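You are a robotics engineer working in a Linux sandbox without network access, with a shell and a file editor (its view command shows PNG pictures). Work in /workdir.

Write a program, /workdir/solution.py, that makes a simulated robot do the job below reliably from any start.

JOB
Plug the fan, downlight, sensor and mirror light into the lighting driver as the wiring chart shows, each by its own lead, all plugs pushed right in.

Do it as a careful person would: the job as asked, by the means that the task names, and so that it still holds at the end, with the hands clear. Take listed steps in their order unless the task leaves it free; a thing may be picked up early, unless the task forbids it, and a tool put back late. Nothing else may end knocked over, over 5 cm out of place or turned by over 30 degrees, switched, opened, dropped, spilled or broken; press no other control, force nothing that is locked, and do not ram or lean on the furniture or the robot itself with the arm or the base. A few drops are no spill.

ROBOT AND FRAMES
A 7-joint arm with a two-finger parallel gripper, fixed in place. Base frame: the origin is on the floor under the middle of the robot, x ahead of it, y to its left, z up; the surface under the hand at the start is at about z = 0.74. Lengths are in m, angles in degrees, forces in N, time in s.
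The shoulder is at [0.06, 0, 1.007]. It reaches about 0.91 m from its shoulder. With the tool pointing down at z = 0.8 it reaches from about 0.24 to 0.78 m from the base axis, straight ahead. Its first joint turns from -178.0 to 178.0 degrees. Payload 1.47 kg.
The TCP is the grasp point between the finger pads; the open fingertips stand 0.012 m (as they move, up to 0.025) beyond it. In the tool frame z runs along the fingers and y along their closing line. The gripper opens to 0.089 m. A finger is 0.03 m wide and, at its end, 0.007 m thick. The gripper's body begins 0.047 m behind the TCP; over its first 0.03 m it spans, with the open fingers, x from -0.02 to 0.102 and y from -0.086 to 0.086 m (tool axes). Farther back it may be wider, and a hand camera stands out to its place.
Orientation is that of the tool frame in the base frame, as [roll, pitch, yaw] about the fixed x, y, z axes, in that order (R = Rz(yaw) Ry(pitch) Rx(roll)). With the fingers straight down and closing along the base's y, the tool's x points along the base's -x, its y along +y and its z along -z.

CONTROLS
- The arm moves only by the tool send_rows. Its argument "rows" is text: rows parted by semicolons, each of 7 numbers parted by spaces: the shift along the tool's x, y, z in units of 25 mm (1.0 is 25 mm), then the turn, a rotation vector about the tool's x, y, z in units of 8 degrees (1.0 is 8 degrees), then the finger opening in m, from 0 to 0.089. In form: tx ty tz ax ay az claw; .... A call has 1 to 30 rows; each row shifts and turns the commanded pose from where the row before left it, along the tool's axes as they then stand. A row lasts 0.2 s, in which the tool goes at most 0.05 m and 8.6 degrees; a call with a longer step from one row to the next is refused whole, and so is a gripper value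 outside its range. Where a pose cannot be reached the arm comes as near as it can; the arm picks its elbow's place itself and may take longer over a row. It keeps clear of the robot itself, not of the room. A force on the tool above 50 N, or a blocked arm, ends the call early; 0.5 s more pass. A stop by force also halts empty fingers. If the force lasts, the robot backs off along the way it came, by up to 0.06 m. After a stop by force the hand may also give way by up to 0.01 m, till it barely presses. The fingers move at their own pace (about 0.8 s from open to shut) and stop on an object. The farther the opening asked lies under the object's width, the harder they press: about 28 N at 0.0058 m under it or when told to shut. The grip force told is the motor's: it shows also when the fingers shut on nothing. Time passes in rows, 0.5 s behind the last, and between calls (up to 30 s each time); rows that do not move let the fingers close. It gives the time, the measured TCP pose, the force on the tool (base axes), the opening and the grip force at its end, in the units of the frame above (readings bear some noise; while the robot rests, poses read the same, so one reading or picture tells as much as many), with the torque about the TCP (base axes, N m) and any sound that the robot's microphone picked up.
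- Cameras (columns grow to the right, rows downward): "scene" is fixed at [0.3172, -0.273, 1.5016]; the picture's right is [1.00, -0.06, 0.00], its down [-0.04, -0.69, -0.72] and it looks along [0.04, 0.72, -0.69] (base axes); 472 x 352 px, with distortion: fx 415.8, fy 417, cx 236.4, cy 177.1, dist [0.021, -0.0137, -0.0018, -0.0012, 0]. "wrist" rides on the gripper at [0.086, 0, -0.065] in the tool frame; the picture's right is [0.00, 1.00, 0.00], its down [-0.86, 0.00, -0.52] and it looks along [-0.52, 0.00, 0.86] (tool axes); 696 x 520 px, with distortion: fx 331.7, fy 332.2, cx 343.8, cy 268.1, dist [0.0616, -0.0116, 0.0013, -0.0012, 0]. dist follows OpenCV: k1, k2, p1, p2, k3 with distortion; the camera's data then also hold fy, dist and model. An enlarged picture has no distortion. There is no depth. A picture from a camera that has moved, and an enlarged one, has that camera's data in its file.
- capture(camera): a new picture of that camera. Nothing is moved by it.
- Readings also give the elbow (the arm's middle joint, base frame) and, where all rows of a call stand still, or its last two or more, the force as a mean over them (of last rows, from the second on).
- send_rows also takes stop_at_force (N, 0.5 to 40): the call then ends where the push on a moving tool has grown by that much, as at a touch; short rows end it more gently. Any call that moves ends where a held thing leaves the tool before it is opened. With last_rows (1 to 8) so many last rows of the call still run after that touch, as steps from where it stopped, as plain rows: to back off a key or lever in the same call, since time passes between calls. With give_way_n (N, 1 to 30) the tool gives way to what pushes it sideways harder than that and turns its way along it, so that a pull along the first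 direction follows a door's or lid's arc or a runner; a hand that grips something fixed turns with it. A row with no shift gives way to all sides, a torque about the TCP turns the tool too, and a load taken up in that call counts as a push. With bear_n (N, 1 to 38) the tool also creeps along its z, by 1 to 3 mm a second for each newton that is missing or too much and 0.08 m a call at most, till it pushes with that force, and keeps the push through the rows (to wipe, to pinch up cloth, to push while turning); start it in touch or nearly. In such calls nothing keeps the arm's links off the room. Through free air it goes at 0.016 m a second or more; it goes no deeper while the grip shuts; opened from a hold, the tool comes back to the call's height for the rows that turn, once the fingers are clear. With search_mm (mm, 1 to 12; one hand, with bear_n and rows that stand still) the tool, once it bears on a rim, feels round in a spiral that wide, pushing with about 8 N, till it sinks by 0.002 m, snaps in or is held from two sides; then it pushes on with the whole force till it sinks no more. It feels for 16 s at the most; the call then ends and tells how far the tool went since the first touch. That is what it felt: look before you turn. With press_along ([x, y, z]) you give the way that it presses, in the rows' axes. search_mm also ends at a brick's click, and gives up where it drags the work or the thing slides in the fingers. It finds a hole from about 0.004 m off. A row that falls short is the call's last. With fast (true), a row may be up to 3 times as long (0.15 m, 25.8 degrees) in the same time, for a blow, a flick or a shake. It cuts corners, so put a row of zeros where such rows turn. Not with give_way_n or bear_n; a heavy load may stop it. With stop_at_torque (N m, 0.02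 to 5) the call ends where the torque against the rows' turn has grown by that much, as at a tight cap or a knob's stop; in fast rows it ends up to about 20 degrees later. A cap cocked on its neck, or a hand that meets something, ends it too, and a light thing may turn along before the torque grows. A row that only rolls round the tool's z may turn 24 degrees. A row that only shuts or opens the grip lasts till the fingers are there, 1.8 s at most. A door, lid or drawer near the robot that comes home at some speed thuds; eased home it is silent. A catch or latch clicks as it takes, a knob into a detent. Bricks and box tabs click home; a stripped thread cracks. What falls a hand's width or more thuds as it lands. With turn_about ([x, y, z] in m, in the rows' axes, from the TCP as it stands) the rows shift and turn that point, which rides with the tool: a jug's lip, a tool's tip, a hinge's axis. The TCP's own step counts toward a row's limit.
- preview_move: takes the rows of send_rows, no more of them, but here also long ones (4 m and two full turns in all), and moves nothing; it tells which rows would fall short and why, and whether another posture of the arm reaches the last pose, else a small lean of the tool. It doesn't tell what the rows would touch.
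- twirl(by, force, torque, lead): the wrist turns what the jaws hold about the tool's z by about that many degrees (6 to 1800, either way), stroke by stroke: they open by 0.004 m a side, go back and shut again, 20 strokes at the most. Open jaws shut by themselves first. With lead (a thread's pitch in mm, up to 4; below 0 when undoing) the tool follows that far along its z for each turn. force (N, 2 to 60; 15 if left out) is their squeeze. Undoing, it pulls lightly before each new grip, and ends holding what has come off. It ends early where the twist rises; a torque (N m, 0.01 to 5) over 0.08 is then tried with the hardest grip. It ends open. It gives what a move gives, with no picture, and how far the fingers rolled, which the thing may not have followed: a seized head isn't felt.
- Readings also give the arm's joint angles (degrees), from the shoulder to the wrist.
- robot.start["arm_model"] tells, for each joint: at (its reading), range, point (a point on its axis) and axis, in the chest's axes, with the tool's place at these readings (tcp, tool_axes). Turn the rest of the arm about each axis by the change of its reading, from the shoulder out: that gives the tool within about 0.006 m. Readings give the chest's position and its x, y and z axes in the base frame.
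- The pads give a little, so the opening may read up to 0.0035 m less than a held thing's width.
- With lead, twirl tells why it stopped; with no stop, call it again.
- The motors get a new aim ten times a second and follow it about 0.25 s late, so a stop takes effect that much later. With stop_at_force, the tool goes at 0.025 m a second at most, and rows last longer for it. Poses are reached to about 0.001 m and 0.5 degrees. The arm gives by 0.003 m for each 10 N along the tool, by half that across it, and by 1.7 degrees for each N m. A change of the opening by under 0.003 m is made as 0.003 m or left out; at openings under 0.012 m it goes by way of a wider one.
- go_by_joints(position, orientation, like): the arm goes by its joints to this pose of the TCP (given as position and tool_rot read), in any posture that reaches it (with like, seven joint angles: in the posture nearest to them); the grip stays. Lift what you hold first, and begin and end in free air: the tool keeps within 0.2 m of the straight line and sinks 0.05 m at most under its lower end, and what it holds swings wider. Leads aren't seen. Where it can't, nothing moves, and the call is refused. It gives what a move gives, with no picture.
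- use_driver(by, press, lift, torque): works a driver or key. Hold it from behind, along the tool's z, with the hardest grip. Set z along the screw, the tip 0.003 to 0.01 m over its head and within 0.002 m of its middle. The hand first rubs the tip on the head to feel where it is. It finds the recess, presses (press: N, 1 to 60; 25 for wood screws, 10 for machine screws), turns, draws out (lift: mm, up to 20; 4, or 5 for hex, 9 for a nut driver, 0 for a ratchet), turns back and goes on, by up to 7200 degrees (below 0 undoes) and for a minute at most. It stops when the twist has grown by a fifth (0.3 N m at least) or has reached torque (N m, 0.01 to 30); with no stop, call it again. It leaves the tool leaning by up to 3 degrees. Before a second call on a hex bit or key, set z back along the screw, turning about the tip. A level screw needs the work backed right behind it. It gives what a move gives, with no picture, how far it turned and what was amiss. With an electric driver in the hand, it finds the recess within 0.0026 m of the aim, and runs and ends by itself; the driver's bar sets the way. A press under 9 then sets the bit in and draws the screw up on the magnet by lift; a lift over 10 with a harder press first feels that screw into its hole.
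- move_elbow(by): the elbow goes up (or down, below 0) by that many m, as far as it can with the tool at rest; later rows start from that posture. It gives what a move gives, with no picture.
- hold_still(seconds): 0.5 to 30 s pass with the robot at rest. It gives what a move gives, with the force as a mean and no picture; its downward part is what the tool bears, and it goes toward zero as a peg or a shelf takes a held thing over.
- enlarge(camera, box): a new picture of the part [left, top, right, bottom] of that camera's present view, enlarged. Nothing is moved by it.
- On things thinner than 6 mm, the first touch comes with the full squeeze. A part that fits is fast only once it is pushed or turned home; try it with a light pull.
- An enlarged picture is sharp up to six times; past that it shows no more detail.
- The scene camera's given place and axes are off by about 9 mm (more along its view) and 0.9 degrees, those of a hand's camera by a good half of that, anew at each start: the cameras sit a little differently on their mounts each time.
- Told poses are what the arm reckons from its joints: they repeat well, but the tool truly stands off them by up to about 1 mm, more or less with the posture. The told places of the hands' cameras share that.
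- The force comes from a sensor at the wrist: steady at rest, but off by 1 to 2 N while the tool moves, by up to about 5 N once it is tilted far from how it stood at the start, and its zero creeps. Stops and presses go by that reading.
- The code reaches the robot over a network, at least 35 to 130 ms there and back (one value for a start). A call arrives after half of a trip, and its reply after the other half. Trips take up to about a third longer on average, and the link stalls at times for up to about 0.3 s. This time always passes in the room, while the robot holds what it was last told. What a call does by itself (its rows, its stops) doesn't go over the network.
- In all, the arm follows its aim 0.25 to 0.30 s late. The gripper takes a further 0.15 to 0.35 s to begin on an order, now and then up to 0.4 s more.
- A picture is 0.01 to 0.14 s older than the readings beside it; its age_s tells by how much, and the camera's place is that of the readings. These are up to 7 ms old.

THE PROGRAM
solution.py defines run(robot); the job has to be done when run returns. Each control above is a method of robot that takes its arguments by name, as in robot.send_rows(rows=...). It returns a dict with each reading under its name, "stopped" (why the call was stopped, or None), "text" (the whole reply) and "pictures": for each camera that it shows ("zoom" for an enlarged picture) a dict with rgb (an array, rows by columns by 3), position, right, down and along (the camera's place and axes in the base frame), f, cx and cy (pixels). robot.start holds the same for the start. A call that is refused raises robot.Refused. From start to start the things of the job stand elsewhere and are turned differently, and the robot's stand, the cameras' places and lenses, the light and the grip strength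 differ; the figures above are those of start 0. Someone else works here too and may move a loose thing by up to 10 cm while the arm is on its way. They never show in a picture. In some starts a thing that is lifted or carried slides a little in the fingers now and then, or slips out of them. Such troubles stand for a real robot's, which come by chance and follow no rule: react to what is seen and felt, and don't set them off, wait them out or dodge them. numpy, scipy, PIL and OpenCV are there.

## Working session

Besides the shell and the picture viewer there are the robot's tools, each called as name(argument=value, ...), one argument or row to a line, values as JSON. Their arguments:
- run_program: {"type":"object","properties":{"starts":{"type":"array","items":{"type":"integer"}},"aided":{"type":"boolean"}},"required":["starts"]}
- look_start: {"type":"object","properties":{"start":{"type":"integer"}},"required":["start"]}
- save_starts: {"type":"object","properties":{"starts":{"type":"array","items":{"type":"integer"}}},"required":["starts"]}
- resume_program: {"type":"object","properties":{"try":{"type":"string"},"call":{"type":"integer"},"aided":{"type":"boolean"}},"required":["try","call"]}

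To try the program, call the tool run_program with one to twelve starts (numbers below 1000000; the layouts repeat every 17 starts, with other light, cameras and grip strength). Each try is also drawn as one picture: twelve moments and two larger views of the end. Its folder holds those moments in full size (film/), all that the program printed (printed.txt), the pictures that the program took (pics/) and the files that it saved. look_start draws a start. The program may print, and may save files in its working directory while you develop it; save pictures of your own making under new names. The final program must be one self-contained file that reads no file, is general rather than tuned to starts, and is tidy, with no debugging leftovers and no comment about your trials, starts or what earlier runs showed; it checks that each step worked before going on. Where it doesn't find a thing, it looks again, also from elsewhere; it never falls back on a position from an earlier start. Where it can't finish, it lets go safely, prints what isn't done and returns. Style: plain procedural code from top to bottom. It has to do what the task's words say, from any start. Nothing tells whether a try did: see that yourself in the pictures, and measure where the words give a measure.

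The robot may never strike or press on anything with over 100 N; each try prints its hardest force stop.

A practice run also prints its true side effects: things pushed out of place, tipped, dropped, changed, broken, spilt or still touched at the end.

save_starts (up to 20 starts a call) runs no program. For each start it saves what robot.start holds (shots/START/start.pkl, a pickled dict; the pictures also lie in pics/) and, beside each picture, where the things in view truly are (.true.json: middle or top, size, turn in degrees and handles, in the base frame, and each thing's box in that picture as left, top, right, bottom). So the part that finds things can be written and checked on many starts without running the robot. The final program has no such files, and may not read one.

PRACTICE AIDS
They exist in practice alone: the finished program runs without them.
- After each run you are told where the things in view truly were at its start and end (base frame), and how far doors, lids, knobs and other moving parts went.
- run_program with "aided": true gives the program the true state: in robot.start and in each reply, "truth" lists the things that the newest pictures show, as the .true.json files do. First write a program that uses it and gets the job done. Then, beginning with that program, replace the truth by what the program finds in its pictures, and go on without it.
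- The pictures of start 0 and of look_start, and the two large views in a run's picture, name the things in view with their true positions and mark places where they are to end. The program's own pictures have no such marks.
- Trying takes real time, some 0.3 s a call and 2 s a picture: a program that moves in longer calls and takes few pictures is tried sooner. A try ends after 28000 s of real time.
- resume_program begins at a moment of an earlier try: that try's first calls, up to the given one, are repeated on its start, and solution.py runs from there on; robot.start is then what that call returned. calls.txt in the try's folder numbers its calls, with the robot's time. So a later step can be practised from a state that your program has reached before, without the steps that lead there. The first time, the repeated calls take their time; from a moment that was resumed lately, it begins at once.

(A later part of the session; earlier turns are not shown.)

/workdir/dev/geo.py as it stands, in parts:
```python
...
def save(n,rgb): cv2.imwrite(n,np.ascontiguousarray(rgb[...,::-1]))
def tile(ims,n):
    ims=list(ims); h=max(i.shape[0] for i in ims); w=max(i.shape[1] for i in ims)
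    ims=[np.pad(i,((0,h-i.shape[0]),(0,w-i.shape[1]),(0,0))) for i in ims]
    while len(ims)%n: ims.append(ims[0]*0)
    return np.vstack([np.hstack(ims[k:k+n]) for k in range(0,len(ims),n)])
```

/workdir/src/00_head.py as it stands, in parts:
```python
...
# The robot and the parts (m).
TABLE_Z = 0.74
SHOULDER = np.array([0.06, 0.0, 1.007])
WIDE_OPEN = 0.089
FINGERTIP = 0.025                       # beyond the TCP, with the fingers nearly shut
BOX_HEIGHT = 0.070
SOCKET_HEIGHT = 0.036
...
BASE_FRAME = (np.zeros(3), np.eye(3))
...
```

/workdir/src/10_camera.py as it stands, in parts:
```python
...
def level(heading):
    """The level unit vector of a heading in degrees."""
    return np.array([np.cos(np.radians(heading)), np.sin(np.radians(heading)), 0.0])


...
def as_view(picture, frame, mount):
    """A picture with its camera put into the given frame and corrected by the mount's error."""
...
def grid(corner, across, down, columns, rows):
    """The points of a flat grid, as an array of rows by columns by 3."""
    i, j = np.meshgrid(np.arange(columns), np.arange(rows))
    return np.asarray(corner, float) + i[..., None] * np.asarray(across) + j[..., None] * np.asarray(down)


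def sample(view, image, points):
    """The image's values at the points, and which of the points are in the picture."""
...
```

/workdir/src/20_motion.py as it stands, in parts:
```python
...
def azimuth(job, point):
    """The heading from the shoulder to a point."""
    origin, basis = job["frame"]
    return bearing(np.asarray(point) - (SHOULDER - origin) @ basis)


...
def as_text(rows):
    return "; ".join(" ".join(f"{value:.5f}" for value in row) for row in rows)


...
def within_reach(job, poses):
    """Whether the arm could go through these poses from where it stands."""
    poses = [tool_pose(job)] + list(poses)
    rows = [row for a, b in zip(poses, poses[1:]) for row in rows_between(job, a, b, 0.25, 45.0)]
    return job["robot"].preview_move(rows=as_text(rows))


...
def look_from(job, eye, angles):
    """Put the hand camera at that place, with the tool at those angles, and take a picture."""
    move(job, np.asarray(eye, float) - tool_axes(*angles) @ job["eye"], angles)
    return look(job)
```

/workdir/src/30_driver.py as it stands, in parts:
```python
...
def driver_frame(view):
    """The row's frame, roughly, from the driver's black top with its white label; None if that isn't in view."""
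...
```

```bash
cd /workdir && cat src/30_driver.py src/31_sockets.py src/40_chart.py
```

```text
# ---------------------------------------------------------------- the driver, the fittings and their sockets

def row_frame(origin, heading):
    return np.asarray(origin, float), Rotation.from_euler("z", heading, degrees=True).as_matrix()


def driver_frame(view):
    """The row's frame, roughly, from the driver's black top with its white label; None if that isn't in view."""
    step = 0.004
    points = grid([-0.9, -0.9, TABLE_Z + BOX_HEIGHT], [0, step, 0], [step, 0, 0], 450, 450)
    top, inside = sample(view, np.log(cv2.GaussianBlur(grey(view), (0, 0), 0.7) + 8), points)
    offsets = grid([-30 * step, -30 * step, 0], [0, step, 0], [step, 0, 0], 61, 61)
    best, frame = 0.86, None
    for heading in np.arange(0, 180, 2.5):
        deep, wide = np.abs(offsets @ level(heading)), np.abs(offsets @ level(heading + 90))
        lid = (deep < DRIVER_TOP[0] / 2 - step) & (wide < DRIVER_TOP[1] / 2 - step)
        label = (deep < DRIVER_LABEL[0] / 2) & (wide < DRIVER_LABEL[1] / 2)
        weight = (lid / lid.sum()).astype(np.float32)
        pattern = (weight * (label - label[lid].mean()) / label[lid].std()).astype(np.float32)
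        variance = cv2.filter2D(top * top, -1, weight) - cv2.filter2D(top, -1, weight) ** 2
        score = cv2.filter2D(top, -1, pattern) / np.sqrt(np.maximum(variance, 0.04))
        score[cv2.filter2D(inside.astype(np.float32), -1, weight) < 0.999] = 0
        at = np.unravel_index(score.argmax(), score.shape)
        if score[at] > best:
            ahead = heading if level(heading) @ (points[at] - SHOULDER) > 0 else heading - 180
            best = score[at]
            frame = row_frame(points[at] - level(ahead) * DRIVER_TOP[0] / 2 - [0, 0, BOX_HEIGHT], ahead)
    return frame


def find_driver(job):
    """Set the row's frame from the first pictures, or else by looking round from above."""
    for picture in job["robot"].start["pictures"].values():
        frame = driver_frame(as_view(picture, BASE_FRAME, np.zeros(6)))
        if frame is not None:
            job["frame"] = frame
            return True
    here = azimuth(job, tool_pose(job)[0])
    for swing in (0, -40, -80, -40, 0, 40, 80):
        eye = SHOULDER + level(here + swing) * 0.32 + [0, 0, 0.17]
        frame = driver_frame(look_from(job, eye, (here + swing - 20, 5, 0))) or driver_frame(look(job, "scene"))
        if frame is not None:
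            job["frame"] = frame
            return True
    return False


def peak_offset(before, at, after):
    return 0.5 * (before - after) / min(before - 2 * at + after, -1e-9)


def holes_in(view, left, right, reach):
    """The sockets seen on the row's front between two values of y, within reach of the sockets' height.

    Each comes as its pixel and whether it is a port of the driver (a bright ring) or a fitting's (a dark dot)."""
    step, margin = 0.0004, 16
    columns, rows = int((left - right) / step) + 2 * margin, int(2 * reach / step) + 2 * margin
    corner = np.array([0, left + margin * step, SOCKET_HEIGHT + reach + margin * step])
    front, inside = sample(view, grey(view), grid(corner, [0, -step, 0], [0, 0, -step], columns, rows))
    radius = np.hypot(*np.mgrid[-margin:margin + 1, -margin:margin + 1]) * step
    dot = cv2.GaussianBlur((radius > SOCKET_RADIUS).astype(np.float32), (0, 0), 1.2)
    ring = np.exp(-0.5 * ((radius - SOCKET_RADIUS) / 0.0006) ** 2).astype(np.float32) + 0.3 * dot
    inner = np.s_[margin:-margin, margin:-margin]
    whole = ndimage.minimum_filter(inside, 2 * margin + 1)[inner]
    around = cv2.blur(front, (2 * margin + 1, 2 * margin + 1))[inner]
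    middle = cv2.blur(front, (7, 7))[inner]
    holes = []
    for is_port, pattern, least, plausible in ((True, ring, 0.6, middle < 1.1 * around), (False, dot, 0.85, middle < 0.5 * around)):
        score = cv2.matchTemplate(front, pattern, cv2.TM_CCOEFF_NORMED)
        peaks = (score == ndimage.maximum_filter(score, 2 * margin)) & (score > least) & whole & plausible
        for j, i in np.argwhere(peaks[1:-1, 1:-1]) + 1:
            across = i + margin + peak_offset(*score[j, i - 1:i + 2])
            down = j + margin + peak_offset(*score[j - 1:j + 2, i])
            holes.append((project(view, corner - [0, across * step, down * step]), is_port))
    return holes


def gather_holes(job, pictures, with_ports):
    """The sightings of sockets in the pictures, from left to right in one group for each socket."""
    sightings = []
    for picture in pictures:
        view = as_view(picture, job["frame"], job["mount"])
        for pixel, is_port in holes_in(view, 0.5, -0.5, 0.02):
            if with_ports or not is_port:
                sightings.append({"picture": picture, "pixel": pixel, "is_port": is_port,
                                  "at": on_plane(view, pixel, 2, SOCKET_HEIGHT)})
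    sightings.sort(key=lambda s: -s["at"][1])
    gaps = [k for k in range(1, len(sightings))
            if sightings[k - 1]["at"][1] - sightings[k]["at"][1] > (0.012 if with_ports else 0.04)]
    groups = [sightings[a:b] for a, b in zip([0] + gaps, gaps + [len(sightings)])]
    return [group for group in groups if len(group) >= 2]


def calibrate(job, groups):
    """Fit the camera's mount and the sockets' places to the sightings, and lay the row's frame through the sockets.

    Gives the median error in pixels."""
    def pixel_errors(x):
        return np.concatenate([project(as_view(s["picture"], job["frame"], x[:6]), place) - s["pixel"]
                               for group, place in zip(groups, x[6:].reshape(-1, 3)) for s in group])

    def errors(x):
        places = x[6:].reshape(-1, 3)
        off_line = places[:, 0] - np.polyval(np.polyfit(places[:, 1], places[:, 0], 1), places[:, 1])
        return np.concatenate([pixel_errors(x), x[:3] / 0.015, x[3:6] / 0.03, off_line / 0.001,
                               (places[:, 2] - places[:, 2].mean()) / 0.001])

    guess = np.concatenate([job["mount"]] + [np.median([s["at"] for s in group], 0) for group in groups])
    x = least_squares(errors, guess, x_scale=0.001, loss="soft_l1").x
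    error = float(np.median(np.abs(pixel_errors(x))))
    origin, basis = job["frame"]
    places = x[6:].reshape(-1, 3)
    ports = [place for place, group in zip(places, groups) if group[0]["is_port"]]
    slope, offset = np.polyfit(places[:, 1], places[:, 0], 1)
    middle = np.mean(ports, 0)[1] if len(ports) == 4 else 0.0
    new_origin = origin + basis @ [offset + slope * middle, middle, places[:, 2].mean() - SOCKET_HEIGHT]
    job["frame"] = row_frame(new_origin, bearing(basis @ [1.0, -slope, 0.0]))
    job["mount"] = x[:6]
    job["sockets"] = [{"at": (origin + basis @ place - new_origin) @ job["frame"][1], "is_port": group[0]["is_port"],
                       "pictures": [s["picture"] for s in group]} for place, group in zip(places, groups)]
    return error


# ---------------------------------------------------------------- the wiring chart

def lettering(patch, dark):
    """The word or digit in a patch, cut to its own bounds and scaled to one size; None if there is none."""
    ink = cv2.normalize(-patch if dark else patch, None, 0, 255, cv2.NORM_MINMAX).astype(np.uint8)
    mask = cv2.threshold(ink, 0, 1, cv2.THRESH_OTSU)[1]
    height, width = mask.shape
    letters = [(x, y, x + w, y + h) for x, y, w, h, _ in cv2.connectedComponentsWithStats(mask)[2][1:]
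               if x > 0 and y > 0 and x + w < width and y + h < height and h > 0.25 * height]
    if not letters:
        return None
    (left, top), (right, bottom) = np.min(letters, 0)[:2], np.max(letters, 0)[2:]
    sign = cv2.resize(ink[top:bottom, left:right].astype(np.float32), (96 if dark else 16, 20), interpolation=cv2.INTER_AREA)
    sign = cv2.GaussianBlur(sign, (0, 0), 1.0).ravel()
    return unit(sign - sign.mean())


def socket_labels(job, socket):
    """The lettering over a socket, as each picture of it shows it."""
    step, width = 0.0004, 0.030 if socket["is_port"] else 0.088
    points = grid(socket["at"] + [0, width / 2, 0.031], [0, -step, 0], [0, 0, -step], int(width / step), 62)
    labels = []
    for picture in socket["pictures"]:
        view = as_view(picture, job["frame"], job["mount"])
        patch, inside = sample(view, grey(view), points)
        labels.append(lettering(patch, not socket["is_port"]) if inside.all() else None)
    return [label for label in labels if label is not None]


def chart_rows(job, view):
    """For each colour, the digit to the left of its bar on the chart and the word to the right; None if not in view."""
    bars = {}
    for colour in COLOURS:
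        count, parts, stats, _ = cv2.connectedComponentsWithStats(colour_mask(job, view, colour))
        if count < 2:
            return None
        pixels = np.argwhere(parts == 1 + stats[1:, cv2.CC_STAT_AREA].argmax())[:, ::-1].astype(float)
        middle = pixels.mean(0)
        way = np.linalg.svd(pixels - middle, full_matrices=False)[2][0]
        ends = middle + np.percentile((pixels - middle) @ way, [0.5, 99.5])[:, None] * way
        bars[colour] = ends[np.argsort(-rays(view, ends)[:, 1])]
    order = sorted(bars, key=lambda colour: -rays(view, bars[colour].mean(0))[2])
    sheet = np.array([[(0, row), (1, row)] for row in range(len(order))], float).reshape(-1, 2)
    to_picture = cv2.findHomography(sheet, np.concatenate([bars[colour] for colour in order]))[0]
    if to_picture is None:
        return None

    def patch(left, right, row):
        spots = np.stack(np.meshgrid(np.arange(left, right, 0.004), row + np.arange(-0.55, 0.27, 0.012)), -1)
        pixels = cv2.perspectiveTransform(spots, to_picture).astype(np.float32)
        return cv2.remap(grey(view), pixels, None, cv2.INTER_CUBIC)

    rows = {colour: (lettering(patch(-0.30, -0.04, row), False), lettering(patch(1.03, 1.90, row), True))
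            for row, colour in enumerate(order)}
    return None if any(sign is None for pair in rows.values() for sign in pair) else rows


def match_chart(job, rows):
    """For each colour, the port and the fitting's socket whose labels its row of the chart repeats; None if in doubt."""
    wiring = {colour: [] for colour in rows}
    for side, is_port in enumerate((True, False)):
        sockets = [s for s in job["sockets"] if s["is_port"] == is_port]
        labels = [socket_labels(job, s) for s in sockets]
        likeness = np.array([[max([label @ row[side] for label in seen], default=0.0) for seen in labels]
                             for row in rows.values()])
        for colour, alike, k in zip(rows, likeness, linear_sum_assignment(-likeness)[1]):
            if alike[k] < max(0.6, alike.max()):
                return None
            wiring[colour].append(sockets[k])
    return wiring
```

```bash
cd /workdir && cat dev/lib.py dev/run_survey.py dev/plug0.py dev/geo.py; ls runs; nproc; free -g
```

```text
import sys, glob, pickle, time, json
sys.path.insert(0,'/workdir/dev')
from geo import save, tile
for _f in sorted(glob.glob('/workdir/src/*.py')): exec(compile(open(_f).read(),_f,'exec'))
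np.set_printoptions(precision=4,suppress=True,linewidth=200)
def small(im,f): return cv2.resize(im,None,fx=f,fy=f,interpolation=cv2.INTER_AREA)
import pickle
def run(robot):
    pic=robot.start['pictures']['wrist']
    R=Rotation.from_euler('xyz',robot.start['tool_rot'],degrees=True).as_matrix()
    job={'robot':robot,'reading':robot.start,'frame':BASE_FRAME,'mount':np.zeros(6),'claw':WIDE_OPEN,'eye':(np.array(pic['position'])-robot.start['position'])@R}
    print(find_driver(job)); out={'frame':job['frame'],'views':[]}
    def L(name,eye,ang):
        v=look_from(job,eye,ang); p,a=tool_pose(job); print(name,eye,ang,(v['eye']-eye).round(3),a.round(),job['reading']['joint angles'],job['reading']['stopped'])
        out['views'].append((name,v['told']))
    L('chart',[-0.08,0,0.36],(-10,33,0))
    L('over',[-0.2,0.0,0.34],(-10,-15,0))
    L('s',[-0.09,0.28,0.19],(-55,0,0))
    L('s',[-0.16,0.28,0.14],(10,25,0))
    L('s',[-0.13,0.10,0.18],(35,0,0))
    L('s',[-0.16,0.12,0.14],(0,25,0))
    L('s',[-0.16,-0.02,0.14],(-10,25,0))
    L('s',[-0.09,0.0,0.19],(-65,0,0))
    L('s',[-0.16,-0.15,0.14],(-20,25,0))
    L('s',[-0.16,-0.28,0.14],(-25,25,0))
    L('s',[-0.10,-0.22,0.19],(-70,0,0))
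    sc=as_view(robot.start['pictures']['scene'],job['frame'],np.zeros(6))
    P=np.array([-0.1,0,0.2]); h=bearing(P-sc['eye']); az=azimuth(job,P); h=az-90+wrap((h-az+90)*2)/2
    job['claw']=0.024; move(job,P,(h,0,0)); uv=project(sc,P+[0,0,0.04])
    v=look(job,'scene',[uv[0]-65,uv[1]-49,uv[0]+65,uv[1]+49]); out['grip']=(v['told'],job['reading'])
    pickle.dump(out,open('log.pkl','wb'))
import sys; sys.path.insert(0,'dev')
from geo import *
from scipy.optimize import least_squares
from scipy.spatial.transform import Rotation as Rot
np.set_printoptions(precision=4,suppress=True,linewidth=200)
L=dict(pickle.load(open('runs/004_start5/log.pkl','rb'))); x5=pickle.load(open('dev/x5.pkl','rb'))
def cam(k,x=x5):
    p=dict(L[k][1]); A=cam_axes(p); A2=Rot.from_rotvec(x[3:6]).as_matrix()@A
    p['position']=p['position']+x[:3]@A; p['right'],p['down'],p['along']=A2; return p
HUE={'blue':(-0.63,0.85),'yellow':(0.03,-0.92),'red':(0.87,0.14),'green':(-0.85,-0.17)}
tab=np.array([171,134,87.]); t0=np.log(tab[[0,2]]/tab[1])
def mask(p,col):
    g=cv2.GaussianBlur(p['rgb'].astype(np.float32),(0,0),0.8)+4
    ch=np.log(g[...,[0,2]]/g[...,1:2])-t0
    h=np.array(HUE[col]); a=ch@h/(h@h); b=np.abs(ch[...,0]*h[1]-ch[...,1]*h[0])/(h@h)
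    return ((a>0.5)&(b<0.45*a)).astype(np.uint8)
def planes(p,col,c):
    m=mask(p,col); px=p['f']/np.linalg.norm(c-p['position'])
    k=int(0.007*px)|1; K=cv2.getStructuringElement(cv2.MORPH_ELLIPSE,(k,k))
    o=cv2.morphologyEx(m,cv2.MORPH_OPEN,K); n,lab=cv2.connectedComponents(o); u,v=project(p,c).astype(int)
    o=cv2.dilate((lab==lab[v,u]).astype(np.uint8),K)&m
    ct=max(cv2.findContours(o,cv2.RETR_EXTERNAL,cv2.CHAIN_APPROX_NONE)[0],key=len)[:,0].astype(float)
    th=np.arange(48)*np.pi/24; d=np.c_[np.cos(th),np.sin(th)]
    e=ct[(ct@d.T).argmax(0)]+0.3*d; t=np.c_[-d[:,1],d[:,0]]
    n=np.cross(rays(p,e),rays(p,e+t)); n/=np.linalg.norm(n,axis=1,keepdims=True)
    n*=-np.sign(n@(c-p['position']))[:,None]
    return n,n@p['position']
def res(x,pl,half,r):
    R=Rot.from_euler('xyz',[x[5],x[4],x[3]]).as_matrix()
    return np.concatenate([(n@x[:3]+np.abs(n@R)@(half-r)+r-d)*1000 for n,d in pl])
if __name__=='__main__':
  for col,c,h,vs in (('green',[0.338,0.13,0.749],97,['p0','p0z','v5']),('yellow',[0.379,0.245,0.749],-70,['p0','p1','p1z','v2','v4']),('green',[0.382,0.136,0.749],97,['p0','v0','v1','v5']),('red',[0.499,0.146,0.749],-97,['v0','v1','v2','v5']),('blue',[0.447,0.075,0.749],60,['v0','v1','v5'])):
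    c=np.array(c); pl=[planes(cam(k),col,c) for k in vs]
    s=least_squares(lambda x:res(x,pl,x[6:9],x[9]),np.r_[c,np.radians(h),0,0,0.015,0.007,0.007,0.002],x_scale=[1e-3]*3+[.1]*3+[1e-3]*4,loss='soft_l1',f_scale=0.3)
    print(col,s.x[:3],np.degrees(s.x[3:6]),s.x[6:]*1000,np.std(s.fun))
    for k,q in zip(vs,pl):
        s=least_squares(lambda x:res(np.r_[x,0,0],[q],np.array([0.015,0.007,0.007]),0.002),np.r_[c,np.radians(h)],x_scale=[1e-3]*3+[.1],loss='soft_l1',f_scale=0.3)
        print('    ',k,s.x[:3],np.degrees(s.x[3]).round(1),np.std(s.fun).round(2))
import numpy as np, cv2, pickle, json
def cam_axes(p): return np.array([p['right'],p['down'],p['along']],float)
def project(p,P):
    P=np.asarray(P,float); q=(P-np.asarray(p['position']))@cam_axes(p).T
    x=q[...,0]/q[...,2]; y=q[...,1]/q[...,2]
    d=p.get('dist')
    if d is not None:
        k1,k2,p1,p2,k3=d; r2=x*x+y*y; g=1+r2*(k1+r2*(k2+r2*k3))
        x,y=x*g+2*p1*x*y+p2*(r2+2*x*x), y*g+p1*(r2+2*y*y)+2*p2*x*y
    return np.stack([p['f']*x+p['cx'],p.get('fy',p['f'])*y+p['cy']],-1)
def rays(p,uv):
    uv=np.asarray(uv,float)
    x0=(uv[...,0]-p['cx'])/p['f']; y0=(uv[...,1]-p['cy'])/p.get('fy',p['f'])
    x,y=x0,y0; d=p.get('dist')
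    if d is not None:
        k1,k2,p1,p2,k3=d
        for _ in range(8):
            r2=x*x+y*y; g=1+r2*(k1+r2*(k2+r2*k3))
            x,y=(x0-2*p1*x*y-p2*(r2+2*x*x))/g,(y0-p1*(r2+2*y*y)-2*p2*x*y)/g
    v=np.stack([x,y,np.ones_like(x)],-1)@cam_axes(p)
    return v/np.linalg.norm(v,axis=-1,keepdims=True)
def on_z(p,uv,z):
    r=rays(p,uv); c=np.asarray(p['position']); return c+r*((z-c[2])/r[...,2])[...,None]
def warp(p,o,a,b,w,h):
    i,j=np.meshgrid(np.arange(w),np.arange(h))
    P=np.asarray(o)+i[...,None]*np.asarray(a)+j[...,None]*np.asarray(b)
    uv=project(p,P).astype(np.float32)
    q=(P-np.asarray(p['position']))@cam_axes(p).T
    bad=(q[...,2]<=0)|((q[...,0]**2+q[...,1]**2)>2.2*q[...,2]**2)
    uv[bad]=-10
    return cv2.remap(p['rgb'],uv[...,0],uv[...,1],cv2.INTER_LINEAR)
def save(n,rgb): cv2.imwrite(n,np.ascontiguousarray(rgb[...,::-1]))
def tile(ims,n):
    ims=list(ims); h=max(i.shape[0] for i in ims); w=max(i.shape[1] for i in ims)
    ims=[np.pad(i,((0,h-i.shape[0]),(0,w-i.shape[1]),(0,0))) for i in ims]
    while len(ims)%n: ims.append(ims[0]*0)
    return np.vstack([np.hstack(ims[k:k+n]) for k in range(0,len(ims),n)])
002_start1
003_start5
004_start5
005_start5
007_start0
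007_start1
007_start10
007_start12
007_start16
007_start2
007_start4
007_start7
008_start16
008_start4
2
               total        used        free      shared  buff/cache   available
Mem:               3           0           3           0           0           3
Swap:              0           0           0
```

View /workdir/start0/pics/000_scene.png

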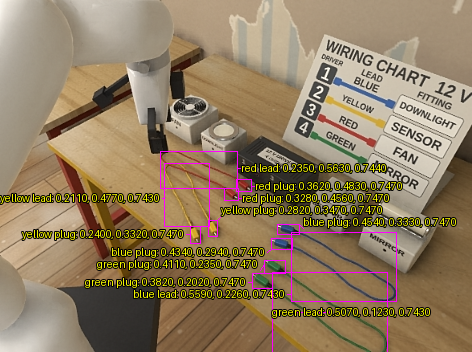

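```bash
cd /workdir && ls view | head -60; ls shots/0 shots/0/pics; cat shots/0/pics/000_scene.true.json | head -60; ls runs/005_start5 runs/005_start5/pics | head -70
```

```text
a.png
b.png
scenes_a.png
scenes_b.png
scenes_c.png
top.png
wrist_a.png
wrist_b.png
wrist_c.png
shots/0:
pics
start.pkl

shots/0/pics:
000_scene.json
000_scene.png
000_scene.true.json
000_wrist.json
000_wrist.png
000_wrist.true.json
{"time_s": 0.0, "things": [{"name": "blue lead", "centre": [0.559, 0.226, 0.743], "corners": [[0.648, 0.165, 0.742], [0.474, 0.323, 0.747], [0.455, 0.284, 0.747], [0.627, 0.145, 0.742]], "top_z": 0.747, "box": [291, 232, 396, 301]}, {"name": "blue plug", "centre": [0.434, 0.294, 0.747], "size": [0.014, 0.014, 0.05], "yaw": 177.0, "tilt": 90, "foot_top_z": [0.74, 0.754], "box": [271, 238, 292, 249]}, {"name": "blue plug", "centre": [0.454, 0.333, 0.747], "size": [0.014, 0.014, 0.05], "yaw": 139.0, "tilt": 90, "foot_top_z": [0.74, 0.754], "box": [277, 224, 299, 234]}, {"name": "yellow lead", "centre": [0.211, 0.477, 0.743], "corners": [[0.186, 0.581, 0.742], [0.157, 0.571, 0.742], [0.232, 0.354, 0.747], [0.274, 0.369, 0.747]], "top_z": 0.747, "box": [164, 163, 209, 226]}, {"name": "yellow plug", "centre": [0.24, 0.332, 0.747], "size": [0.014, 0.014, 0.05], "yaw": 179.0, "tilt": 90, "foot_top_z": [0.74, 0.754], "box": [190, 226, 200, 243]}, {"name": "yellow plug", "centre": [0.282, 0.347, 0.747], "size": [0.014, 0.014, 0.05], "yaw": 30.0, "tilt": 90, "foot_top_z": [0.74, 0.754], "box": [208, 220, 217, 236]}, {"name": "red lead", "centre": [0.235, 0.563, 0.744], "corners": [[0.348, 0.501, 0.747], [0.16, 0.636, 0.742], [0.14, 0.611, 0.743], [0.314, 0.474, 0.747]], "top_z": 0.747, "box": [160, 151, 237, 188]}, {"name": "red plug", "centre": [0.328, 0.456, 0.747], "size":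 [0.014, 0.014, 0.05], "yaw": -19.0, "tilt": 90, "foot_top_z": [0.74, 0.754], "box": [224, 188, 238, 200]}, {"name": "red plug", "centre": [0.362, 0.483, 0.747], "size": [0.014, 0.014, 0.05], "yaw": 146.0, "tilt": 90, "foot_top_z": [0.74, 0.754], "box": [236, 179, 251, 191]}, {"name": "green lead", "centre": [0.507, 0.123, 0.743], "corners": [[0.598, 0.071, 0.742], [0.429, 0.22, 0.747], [0.4, 0.187, 0.747], [0.575, 0.04, 0.742]], "top_z": 0.747, "box": [272, 272, 387, 354]}, {"name": "green plug", "centre": [0.382, 0.202, 0.747], "size": [0.014, 0.014, 0.05], "yaw": -71.0, "tilt": 90, "foot_top_z": [0.74, 0.754], "box": [252, 273, 272, 288]}, {"name": "green plug", "centre": [0.411, 0.235, 0.747], "size": [0.014, 0.014, 0.05], "yaw": -122.0, "tilt": 90, "foot_top_z": [0.74, 0.754], "box": [264, 260, 285, 273]}]}runs/005_start5:
calls.txt
film
film.png
log.pkl
pics
printed.txt
solution.py

runs/005_start5/pics:
000_scene.json
000_scene.png
000_wrist.json
000_wrist.png
007_wrist.json
007_wrist.png
009_wrist.json
009_wrist.png
011_zoom.json
011_zoom.png
014_wrist.json
014_wrist.png
016_wrist.json
016_wrist.png
019_zoom.json
019_zoom.png
021_zoom.json
021_zoom.png
024_zoom.json
024_zoom.png
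026_zoom.json
026_zoom.png
028_wrist.json
028_wrist.png
```

```bash
cd /workdir && cat > dev/t_layouts.py <<'EOF'
exec(open('dev/lib.py').read())
ims=[]
for s in range(17):
    st=pickle.load(open(f'shots/{s}/start.pkl','rb'))
    fr=None
    for p in st['pictures'].values():
        fr=fr or driver_frame(as_view(p,BASE_FRAME,np.zeros(6)))
    v=as_view(st['pictures']['scene'],fr,np.zeros(6))
    step=0.0016
    im,ins=sample(v,v['rgb'],grid([0.06,0.42,0.003],[0,-step,0],[-step,0,0],int(0.84/step),int(0.37/step)))
    im=im.copy()
    th={}
    for cam in ('scene','wrist'):
        for t in json.load(open(f'shots/{s}/pics/000_{cam}.true.json'))['things']:
            th[(t['name'],tuple(t['centre']))]=t
    def px(P):
        q=(np.array(P)-fr[0])@fr[1]; return (int((0.42-q[1])/step),int((0.06-q[0])/step))
    for t in th.values():
        if 'plug' in t['name']:
            cv2.circle(im,px(t['centre']),3,dict(blue=(0,0,255),red=(255,0,0),green=(0,255,0),yellow=(255,255,0))[t['name'].split()[0]],-1)
    cv2.putText(im,str(s),(5,20),0,0.7,(255,255,255),2)
    ims.append(im)
save('view/top.png',tile(ims,3))
EOF
python3 dev/t_layouts.py
```

```text
(no output)
```

View /workdir/view/top.png

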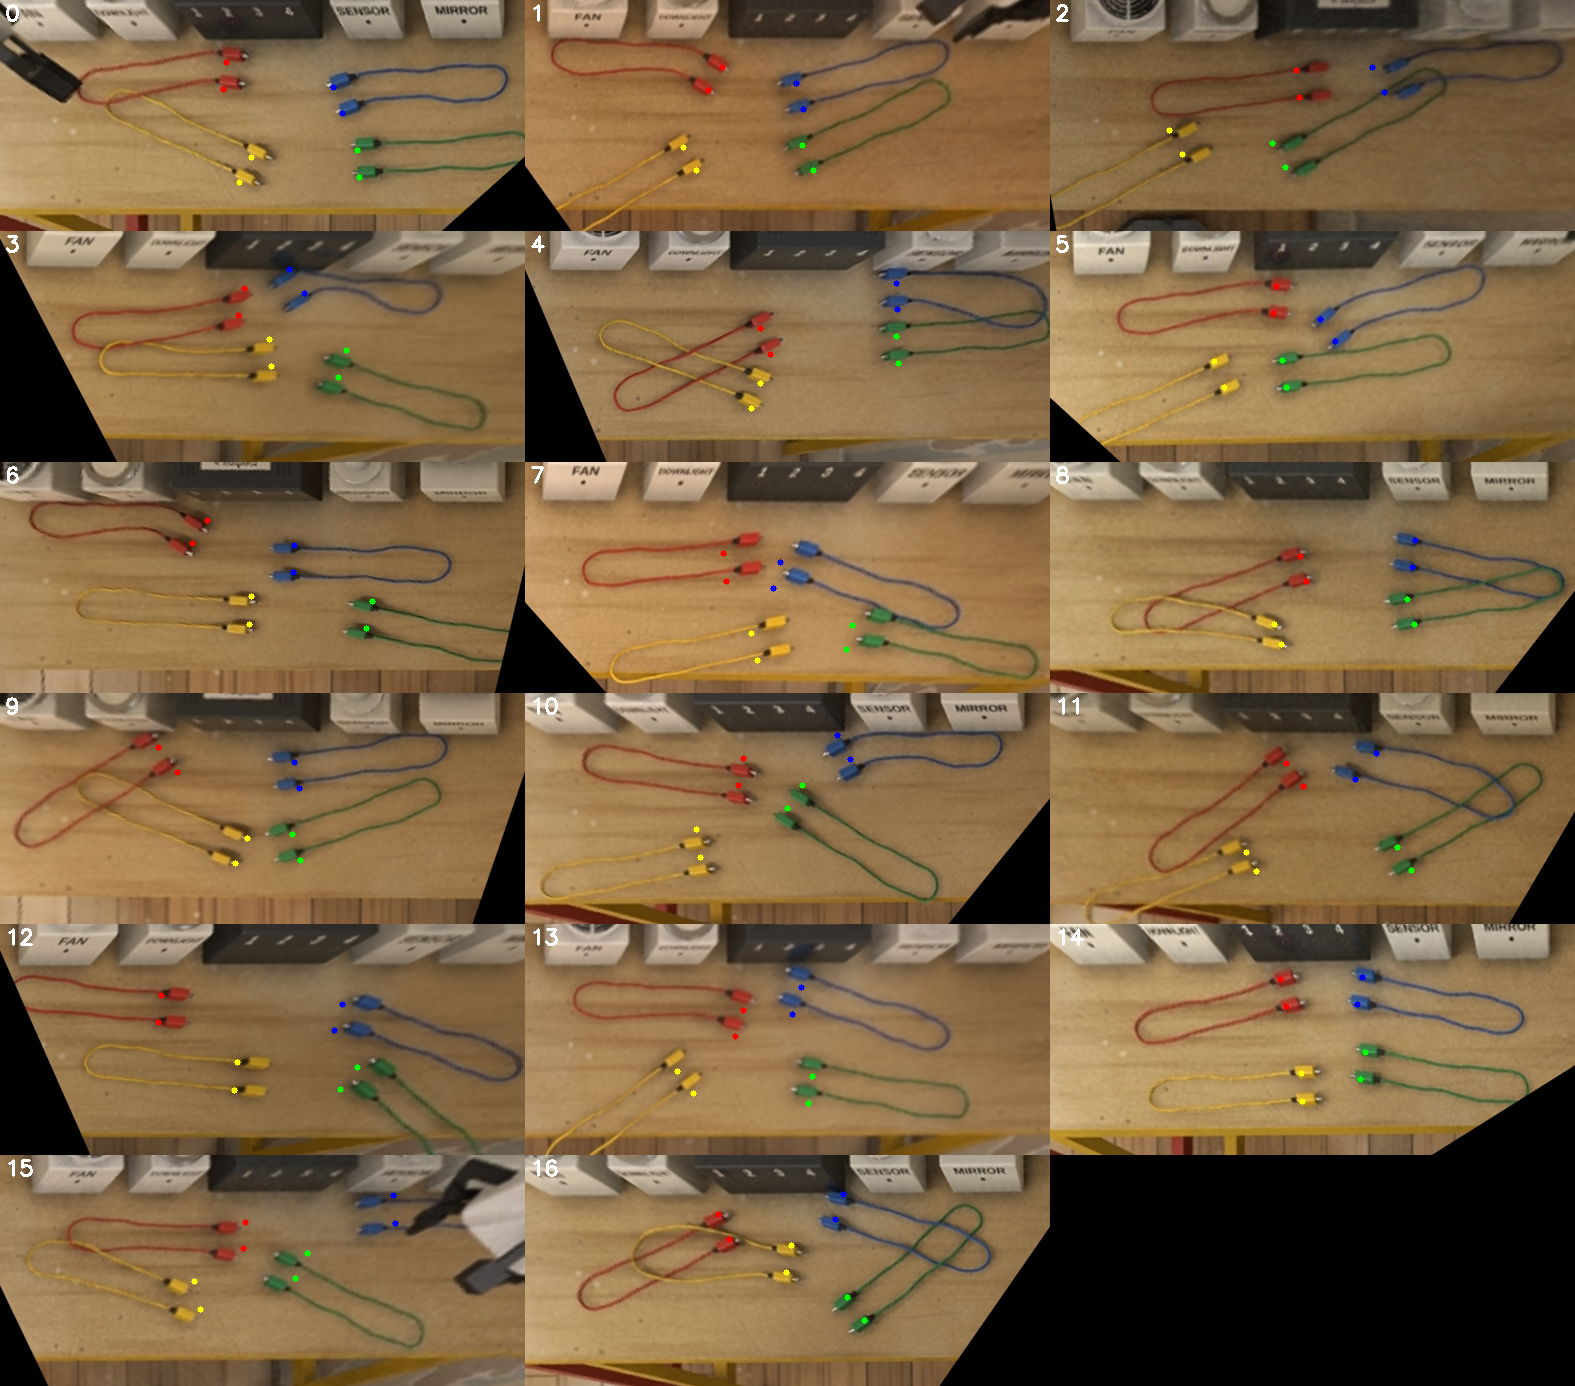

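View /workdir/runs/005_start5/film.png

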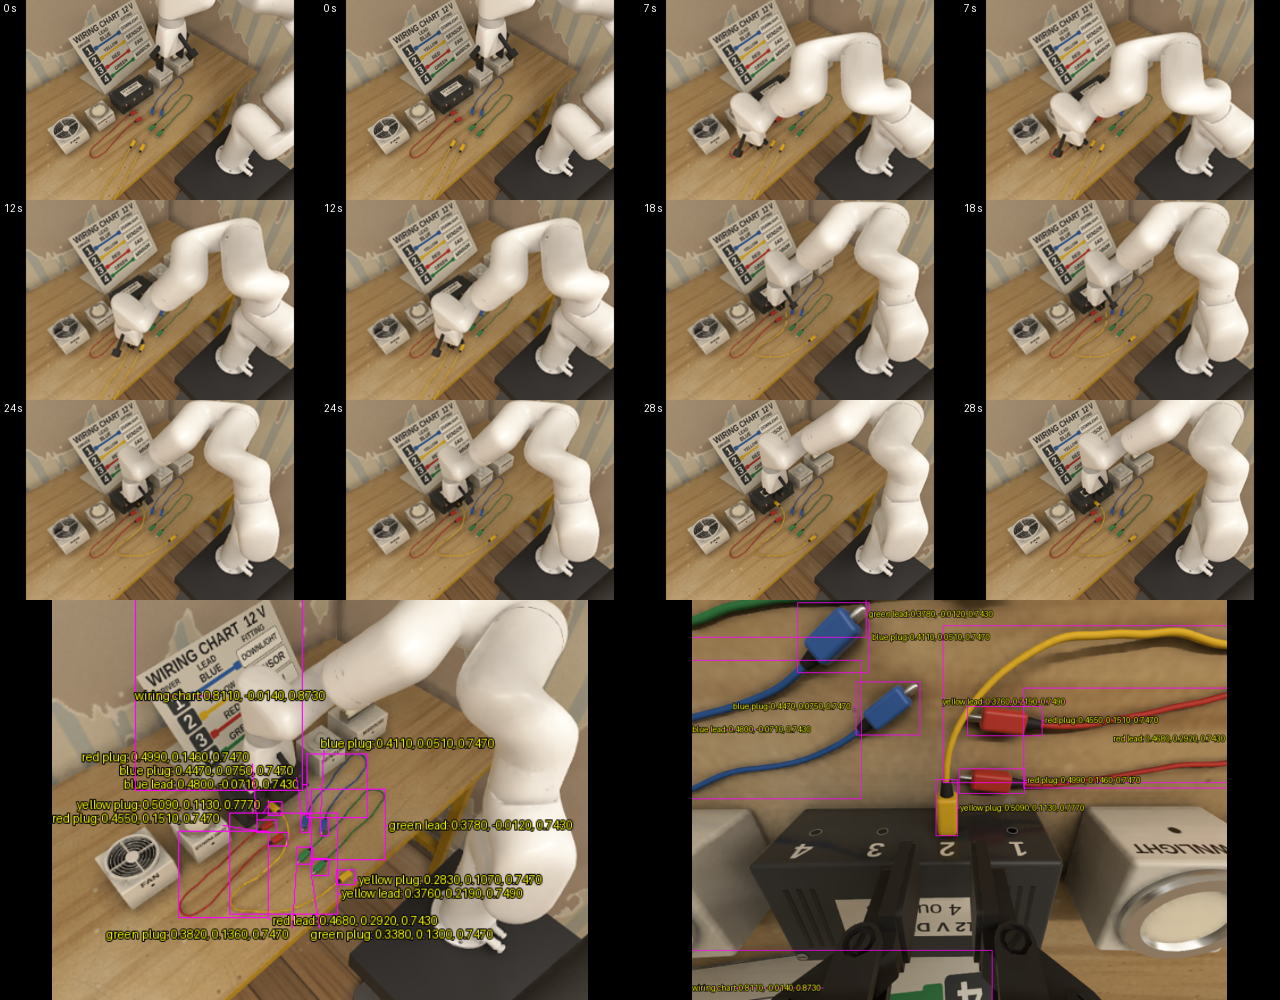

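```bash
cd /workdir && cat runs/005_start5/calls.txt | cut -c1-220 | tail -40; tail -30 runs/005_start5/printed.txt | cut -c1-400; ls runs/005_start5/film
```

```text
1 3.2 s send_rows
2 4.2 s send_rows
3 6.8 s send_rows
4 7.7 s send_rows
5 8.9 s send_rows
6 8.9 s capture
7 10.3 s send_rows
8 10.4 s capture
9 11.8 s send_rows
10 11.8 s enlarge
11 13.6 s send_rows
12 13.6 s capture
13 16.4 s send_rows
14 16.4 s capture
15 17.6 s send_rows
16 17.7 s enlarge
17 20.8 s send_rows
18 20.8 s enlarge
19 24.5 s send_rows
20 24.5 s enlarge
21 25.7 s send_rows
22 25.8 s enlarge
23 27.6 s send_rows
24 27.6 s capture
move [0.4 0.3 0.8] -> [0.3999, 0.2994, 0.7996] [-179.8, 0.1, 112.0] None [88.7, 19.1, -47.2, 130.9, 22.8, 38.4, -87.2] 1.5
move [0.42  0.3   0.775] -> [0.4202, 0.3002, 0.7756] [179.7, -0.1, 112.1] None [82.4, 24.9, -42.2, 127.8, 28.5, 36.3, -92.7] 0.4
move [0.42  0.3   0.755] -> [0.4204, 0.3007, 0.7688] [179.6, -0.1, 112.1] stopped in row 10: the force on the tool changed by as much as was asked; the commanded pose now lies on the row's line, as far along as the tool got [81.6, 25.8, -41.1, 127.8, 29.6, 35.4, -93.3] 2.1
    time_s: 6.8 | position: [0.4204, 0.3007, 0.7688] | tool_rot: [179.6, -0.1, 112.1] | contact_force: [-0.5, -0.1, 1.6] | wrist_torque: [0.0, -0.04, 0.0] | grip_width: 0.0256 | grasp_force: 0.1 | stopped in row 10: the force on the tool changed by as much as was asked; the commanded pose now lies on the row's line, as far along as the tool got
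move [0.42 0.3  0.8 ] -> [0.4198, 0.2998, 0.7998] [-179.9, 0.1, 112.1] None [84.2, 21.3, -44.7, 127.6, 23.6, 39.4, -89.3] 1.1
move [0.37695511 0.25198109 0.8       ] -> [0.3771, 0.2526, 0.8] [180.0, 0.0, 112.1] None [90.6, 8.8, -51.1, 141.8, 12.4, 33.3, -82.7] 0.5
move [0.37695511 0.25198109 0.767     ] -> [0.3765, 0.2514, 0.7675] [-179.9, 0.1, 112.0] None [87.3, 15.9, -46.2, 141.8, 23.8, 29.3, -91.0] 0.6
    time_s: 10.3 | position: [0.3765, 0.2514, 0.7675] | tool_rot: [-179.9, 0.1, 112.0] | contact_force: [0.4, -0.3, 0.5] | wrist_torque: [0.06, 0.05, 0.0] | grip_width: 0.0256 | grasp_force: 0.0
    time_s: 11.8 | position: [0.3761, 0.2517, 0.7673] | tool_rot: [-179.9, 0.1, 112.1] | contact_force: [0.1, -0.1, 0.3] | mean force: [0.08, -0.12, 0.32] | wrist_torque: [0.03, 0.01, 0.0] | grip_width: 0.0141 | grasp_force: 27.9
move [0.37695511 0.25198109 0.82      ] -> [0.377, 0.2522, 0.8201] [-179.8, -0.4, 112.2] None [92.9, 4.2, -54.3, 141.3, 6.5, 36.5, -78.7] 2.2
    time_s: 13.6 | position: [0.377, 0.2522, 0.8201] | tool_rot: [-179.8, -0.4, 112.2] | contact_force: [-0.1, -0.3, 0.1] | wrist_torque: [0.05, -0.02, -0.01] | grip_width: 0.0141 | grasp_force: 28.0
move [0.4646 0.1135 0.816 ] -> [0.4649, 0.1135, 0.8169] [-179.9, 0.2, -179.9] None [70.7, 9.2, -54.5, 138.3, 12.3, 36.8, -173.5] 3.3
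    time_s: 16.4 | position: [0.4649, 0.1135, 0.8169] | tool_rot: [-179.9, 0.2, -179.9] | contact_force: [-0.3, -0.1, -0.1] | wrist_torque: [0.03, -0.05, 0.0] | grip_width: 0.0141 | grasp_force: 28.0
move [0.4826 0.1135 0.796 ] -> [0.4833, 0.1133, 0.7964] [-179.9, 0.2, 179.9] None [51.3, 13.6, -35.7, 135.1, 13.8, 34.4, -175.0] 1.9
    time_s: 17.6 | position: [0.4833, 0.1133, 0.7964] | tool_rot: [-179.9, 0.2, 179.9] | contact_force: [0.2, -0.3, 0.4] | wrist_torque: [0.06, 0.01, 0.0] | grip_width: 0.0141 | grasp_force: 28.4
move [0.5066 0.1135 0.796 ] -> [0.4934, 0.1129, 0.7963] [179.8, -0.2, -180.0] stopped in row 12: the force on the tool changed by as much as was asked; the commanded pose now lies on the row's line, as far along as the tool got [47.3, 14.9, -32.4, 132.7, 14.0, 35.6, -175.7] 3.6
    time_s: 20.8 | position: [0.4934, 0.1129, 0.7963] | tool_rot: [179.8, -0.2, -180.0] | contact_force: [-0.2, -0.2, 0.0] | wrist_torque: [0.02, -0.02, 0.0] | grip_width: 0.0141 | grasp_force: 27.8 | stopped in row 12: the force on the tool changed by as much as was asked; the commanded pose now lies on the row's line, as far along as the tool got
    time_s: 24.5 | position: [0.5037, 0.1132, 0.7973] | tool_rot: [-179.5, -3.2, 179.9] | contact_force: [-1.0, -0.2, 0.7] | mean force: [-9.55, -0.84, 3.24] | wrist_torque: [0.03, -0.07, 0.01] | grip_width: 0.0141 | grasp_force: 28.0 | the tool went since the first touch: [0.0089, 0.0001, 0.0009] | heard: snap | stopped in row 3: it sank and bears again, or is held from two sides; the commanded p
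    time_s: 25.7 | position: [0.5037, 0.1132, 0.7973] | tool_rot: [-179.5, -3.2, 179.9] | contact_force: [-0.2, -0.2, 0.3] | mean force: [-0.35, -0.13, 0.29] | wrist_torque: [0.03, -0.04, 0.0] | grip_width: 0.0239 | grasp_force: 0.1
move [0.5037 0.1132 0.8573] -> [0.5036, 0.113, 0.8567] [179.8, -0.2, 179.9] None [44.1, 7.7, -30.3, 128.5, 5.8, 45.2, -170.0] 0.8
    time_s: 27.6 | position: [0.5036, 0.113, 0.8567] | tool_rot: [179.8, -0.2, 179.9] | contact_force: [-0.2, -0.2, 0.3] | wrist_torque: [0.04, -0.03, 0.01] | grip_width: 0.0239 | grasp_force: 0.2
[{'name': 'blue lead', 'centre': [0.48, -0.071, 0.743], 'corners': [[0.522, -0.171, 0.742], [0.46, 0.056, 0.747], [0.424, 0.032, 0.747], [0.489, -0.175, 0.742]], 'top_z': 0.747}, {'name': 'blue plug', 'centre': [0.411, 0.051, 0.747], 'size': [0.014, 0.014, 0.05], 'yaw': 166.0, 'tilt': 90, 'foot_top_z': [0.74, 0.754]}, {'name': 'blue plug', 'centre': [0.447, 0.075, 0.747], 'size': [0.014, 0.014, 0.
00_0s.png
01_0s.png
02_7s.png
03_7s.png
04_12s.png
05_12s.png
06_18s.png
07_18s.png
08_24s.png
09_24s.png
10_28s.png
11_28s.png
```

```bash
cd /workdir && python3 - <<'EOF'
import re
s=open('src/00_head.py').read()
s=s.replace("TABLE_Z = 0.74\n","TABLE_Z = 0.74\nTABLE_FRONT = -0.264\n").replace("WIDE_OPEN = 0.089\n","WIDE_OPEN = 0.089\nAJAR = 0.024\n")
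open('src/00_head.py','w').write(s)
s=open('src/20_motion.py').read()
s=s.replace('''    return job["robot"].preview_move(rows=as_text(rows))''','''    return "short" not in job["robot"].preview_move(rows=as_text(rows))["text"]''')
s+='''

def look_at(job, target, eye, size=None):
    """A picture of the target from that place, clear of the fingers; with a size, enlarged to that much of the table."""
    heading = min(azimuth(job, target) - 10.0, 0.0)
    pitch = np.degrees(np.arctan2(np.subtract(target, eye) @ level(heading), eye[2] - target[2])) - 20.0
    view = look_from(job, eye, (heading, pitch, 0.0))
    return view if size is None else close_up(job, view, target, size)
'''
open('src/20_motion.py','w').write(s)
EOF
python3 - <<'EOF'
exec(open('/workdir/dev/lib.py').read())
L=dict(pickle.load(open('/workdir/runs/005_start5/log.pkl','rb')))
for k,v in L.items():
    p=v[1]
    print(k,p['rgb'].shape,{q:p[q] for q in p if q!='rgb'})
EOF
```

```text
a0 (520, 696, 3) {'position': array([0.3445, 0.3329, 0.8649]), 'right': array([0.927 , 0.3752, 0.0021]), 'down': array([ 0.32  , -0.7935,  0.5176]), 'along': array([ 0.1958, -0.4792, -0.8556]), 'f': 331.7, 'cx': 343.8, 'cy': 268.1, 'fy': 332.2, 'dist': array([ 0.0616, -0.0116,  0.0013, -0.0012,  0.    ]), 'model': 'radial', 'age_s': 0.021}
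a1 (520, 696, 3) {'position': array([0.3441, 0.3321, 0.8321]), 'right': array([0.9273, 0.3745, 0.0011]), 'down': array([ 0.3198, -0.7934,  0.518 ]), 'along': array([ 0.1948, -0.48  , -0.8554]), 'f': 331.7, 'cx': 343.8, 'cy': 268.1, 'fy': 332.2, 'dist': array([ 0.0616, -0.0116,  0.0013, -0.0012,  0.    ]), 'model': 'radial', 'age_s': 0.023}
a2 (517, 696, 3) {'position': array([0.3439, 0.3321, 0.832 ]), 'right': array([0.9272, 0.3746, 0.001 ]), 'down': array([ 0.3199, -0.7932,  0.5182]), 'along': array([ 0.1949, -0.4802, -0.8553]), 'f': 878.6, 'cx': 344.5, 'cy': -5.0, 'age_s': 0.025}
a3 (520, 696, 3) {'position': array([0.3448, 0.3323, 0.8852]), 'right': array([ 0.9264,  0.3765, -0.0015]), 'down': array([ 0.3243, -0.7959,  0.5112]), 'along': array([ 0.1913, -0.4741, -0.8595]), 'f': 331.7, 'cx': 343.8, 'cy': 268.1, 'fy': 332.2, 'dist': array([ 0.0616, -0.0116,  0.0013, -0.0012,  0.    ]), 'model': 'radial', 'age_s': 0.018}
a4 (520, 696, 3) {'position': array([0.3785, 0.1138, 0.8814]), 'right': array([-0.    ,  1.    , -0.0009]), 'down': array([0.8528, 0.0006, 0.5223]), 'along': array([ 0.5223, -0.0007, -0.8528]), 'f': 331.7, 'cx': 343.8, 'cy': 268.1, 'fy': 332.2, 'dist': array([ 0.0616, -0.0116,  0.0013, -0.0012,  0.    ]), 'model': 'radial', 'age_s': 0.025}
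a5 (517, 696, 3) {'position': array([0.3966, 0.1137, 0.8605]), 'right': array([0.0025, 1.    , 0.    ]), 'down': array([ 0.8525, -0.0021,  0.5228]), 'along': array([ 0.5228, -0.0013, -0.8525]), 'f': 878.6, 'cx': 344.5, 'cy': -5.0, 'age_s': 0.026}
a6 (517, 696, 3) {'position': array([0.4072, 0.1129, 0.8615]), 'right': array([0.0017, 1.    , 0.0039]), 'down': array([ 0.8564, -0.0034,  0.5161]), 'along': array([ 0.5161,  0.0025, -0.8564]), 'f': 878.6, 'cx': 344.5, 'cy': -5.0, 'age_s': 0.014}
a7 (517, 696, 3) {'position': array([0.4212, 0.1139, 0.8667]), 'right': array([ 0.003,  1.   , -0.008]), 'down': array([0.8829, 0.0012, 0.4697]), 'along': array([ 0.4697, -0.0085, -0.8828]), 'f': 878.6, 'cx': 344.5, 'cy': -5.0, 'age_s': 0.025}
a8 (517, 696, 3) {'position': array([0.4212, 0.1139, 0.8667]), 'right': array([ 0.003 ,  1.    , -0.0081]), 'down': array([0.8829, 0.0012, 0.4697]), 'along': array([ 0.4698, -0.0085, -0.8828]), 'f': 878.6, 'cx': 344.5, 'cy': -5.0, 'age_s': 0.036}
a9 (520, 696, 3) {'position': array([0.4173, 0.1131, 0.9219]), 'right': array([0.0022, 1.    , 0.0043]), 'down': array([ 0.8567, -0.0041,  0.5159]), 'along': array([ 0.5159,  0.0026, -0.8567]), 'f': 331.7, 'cx': 343.8, 'cy': 268.1, 'fy': 332.2, 'dist': array([ 0.0616, -0.0116,  0.0013, -0.0012,  0.    ]), 'model': 'radial', 'age_s': 0.039}
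```

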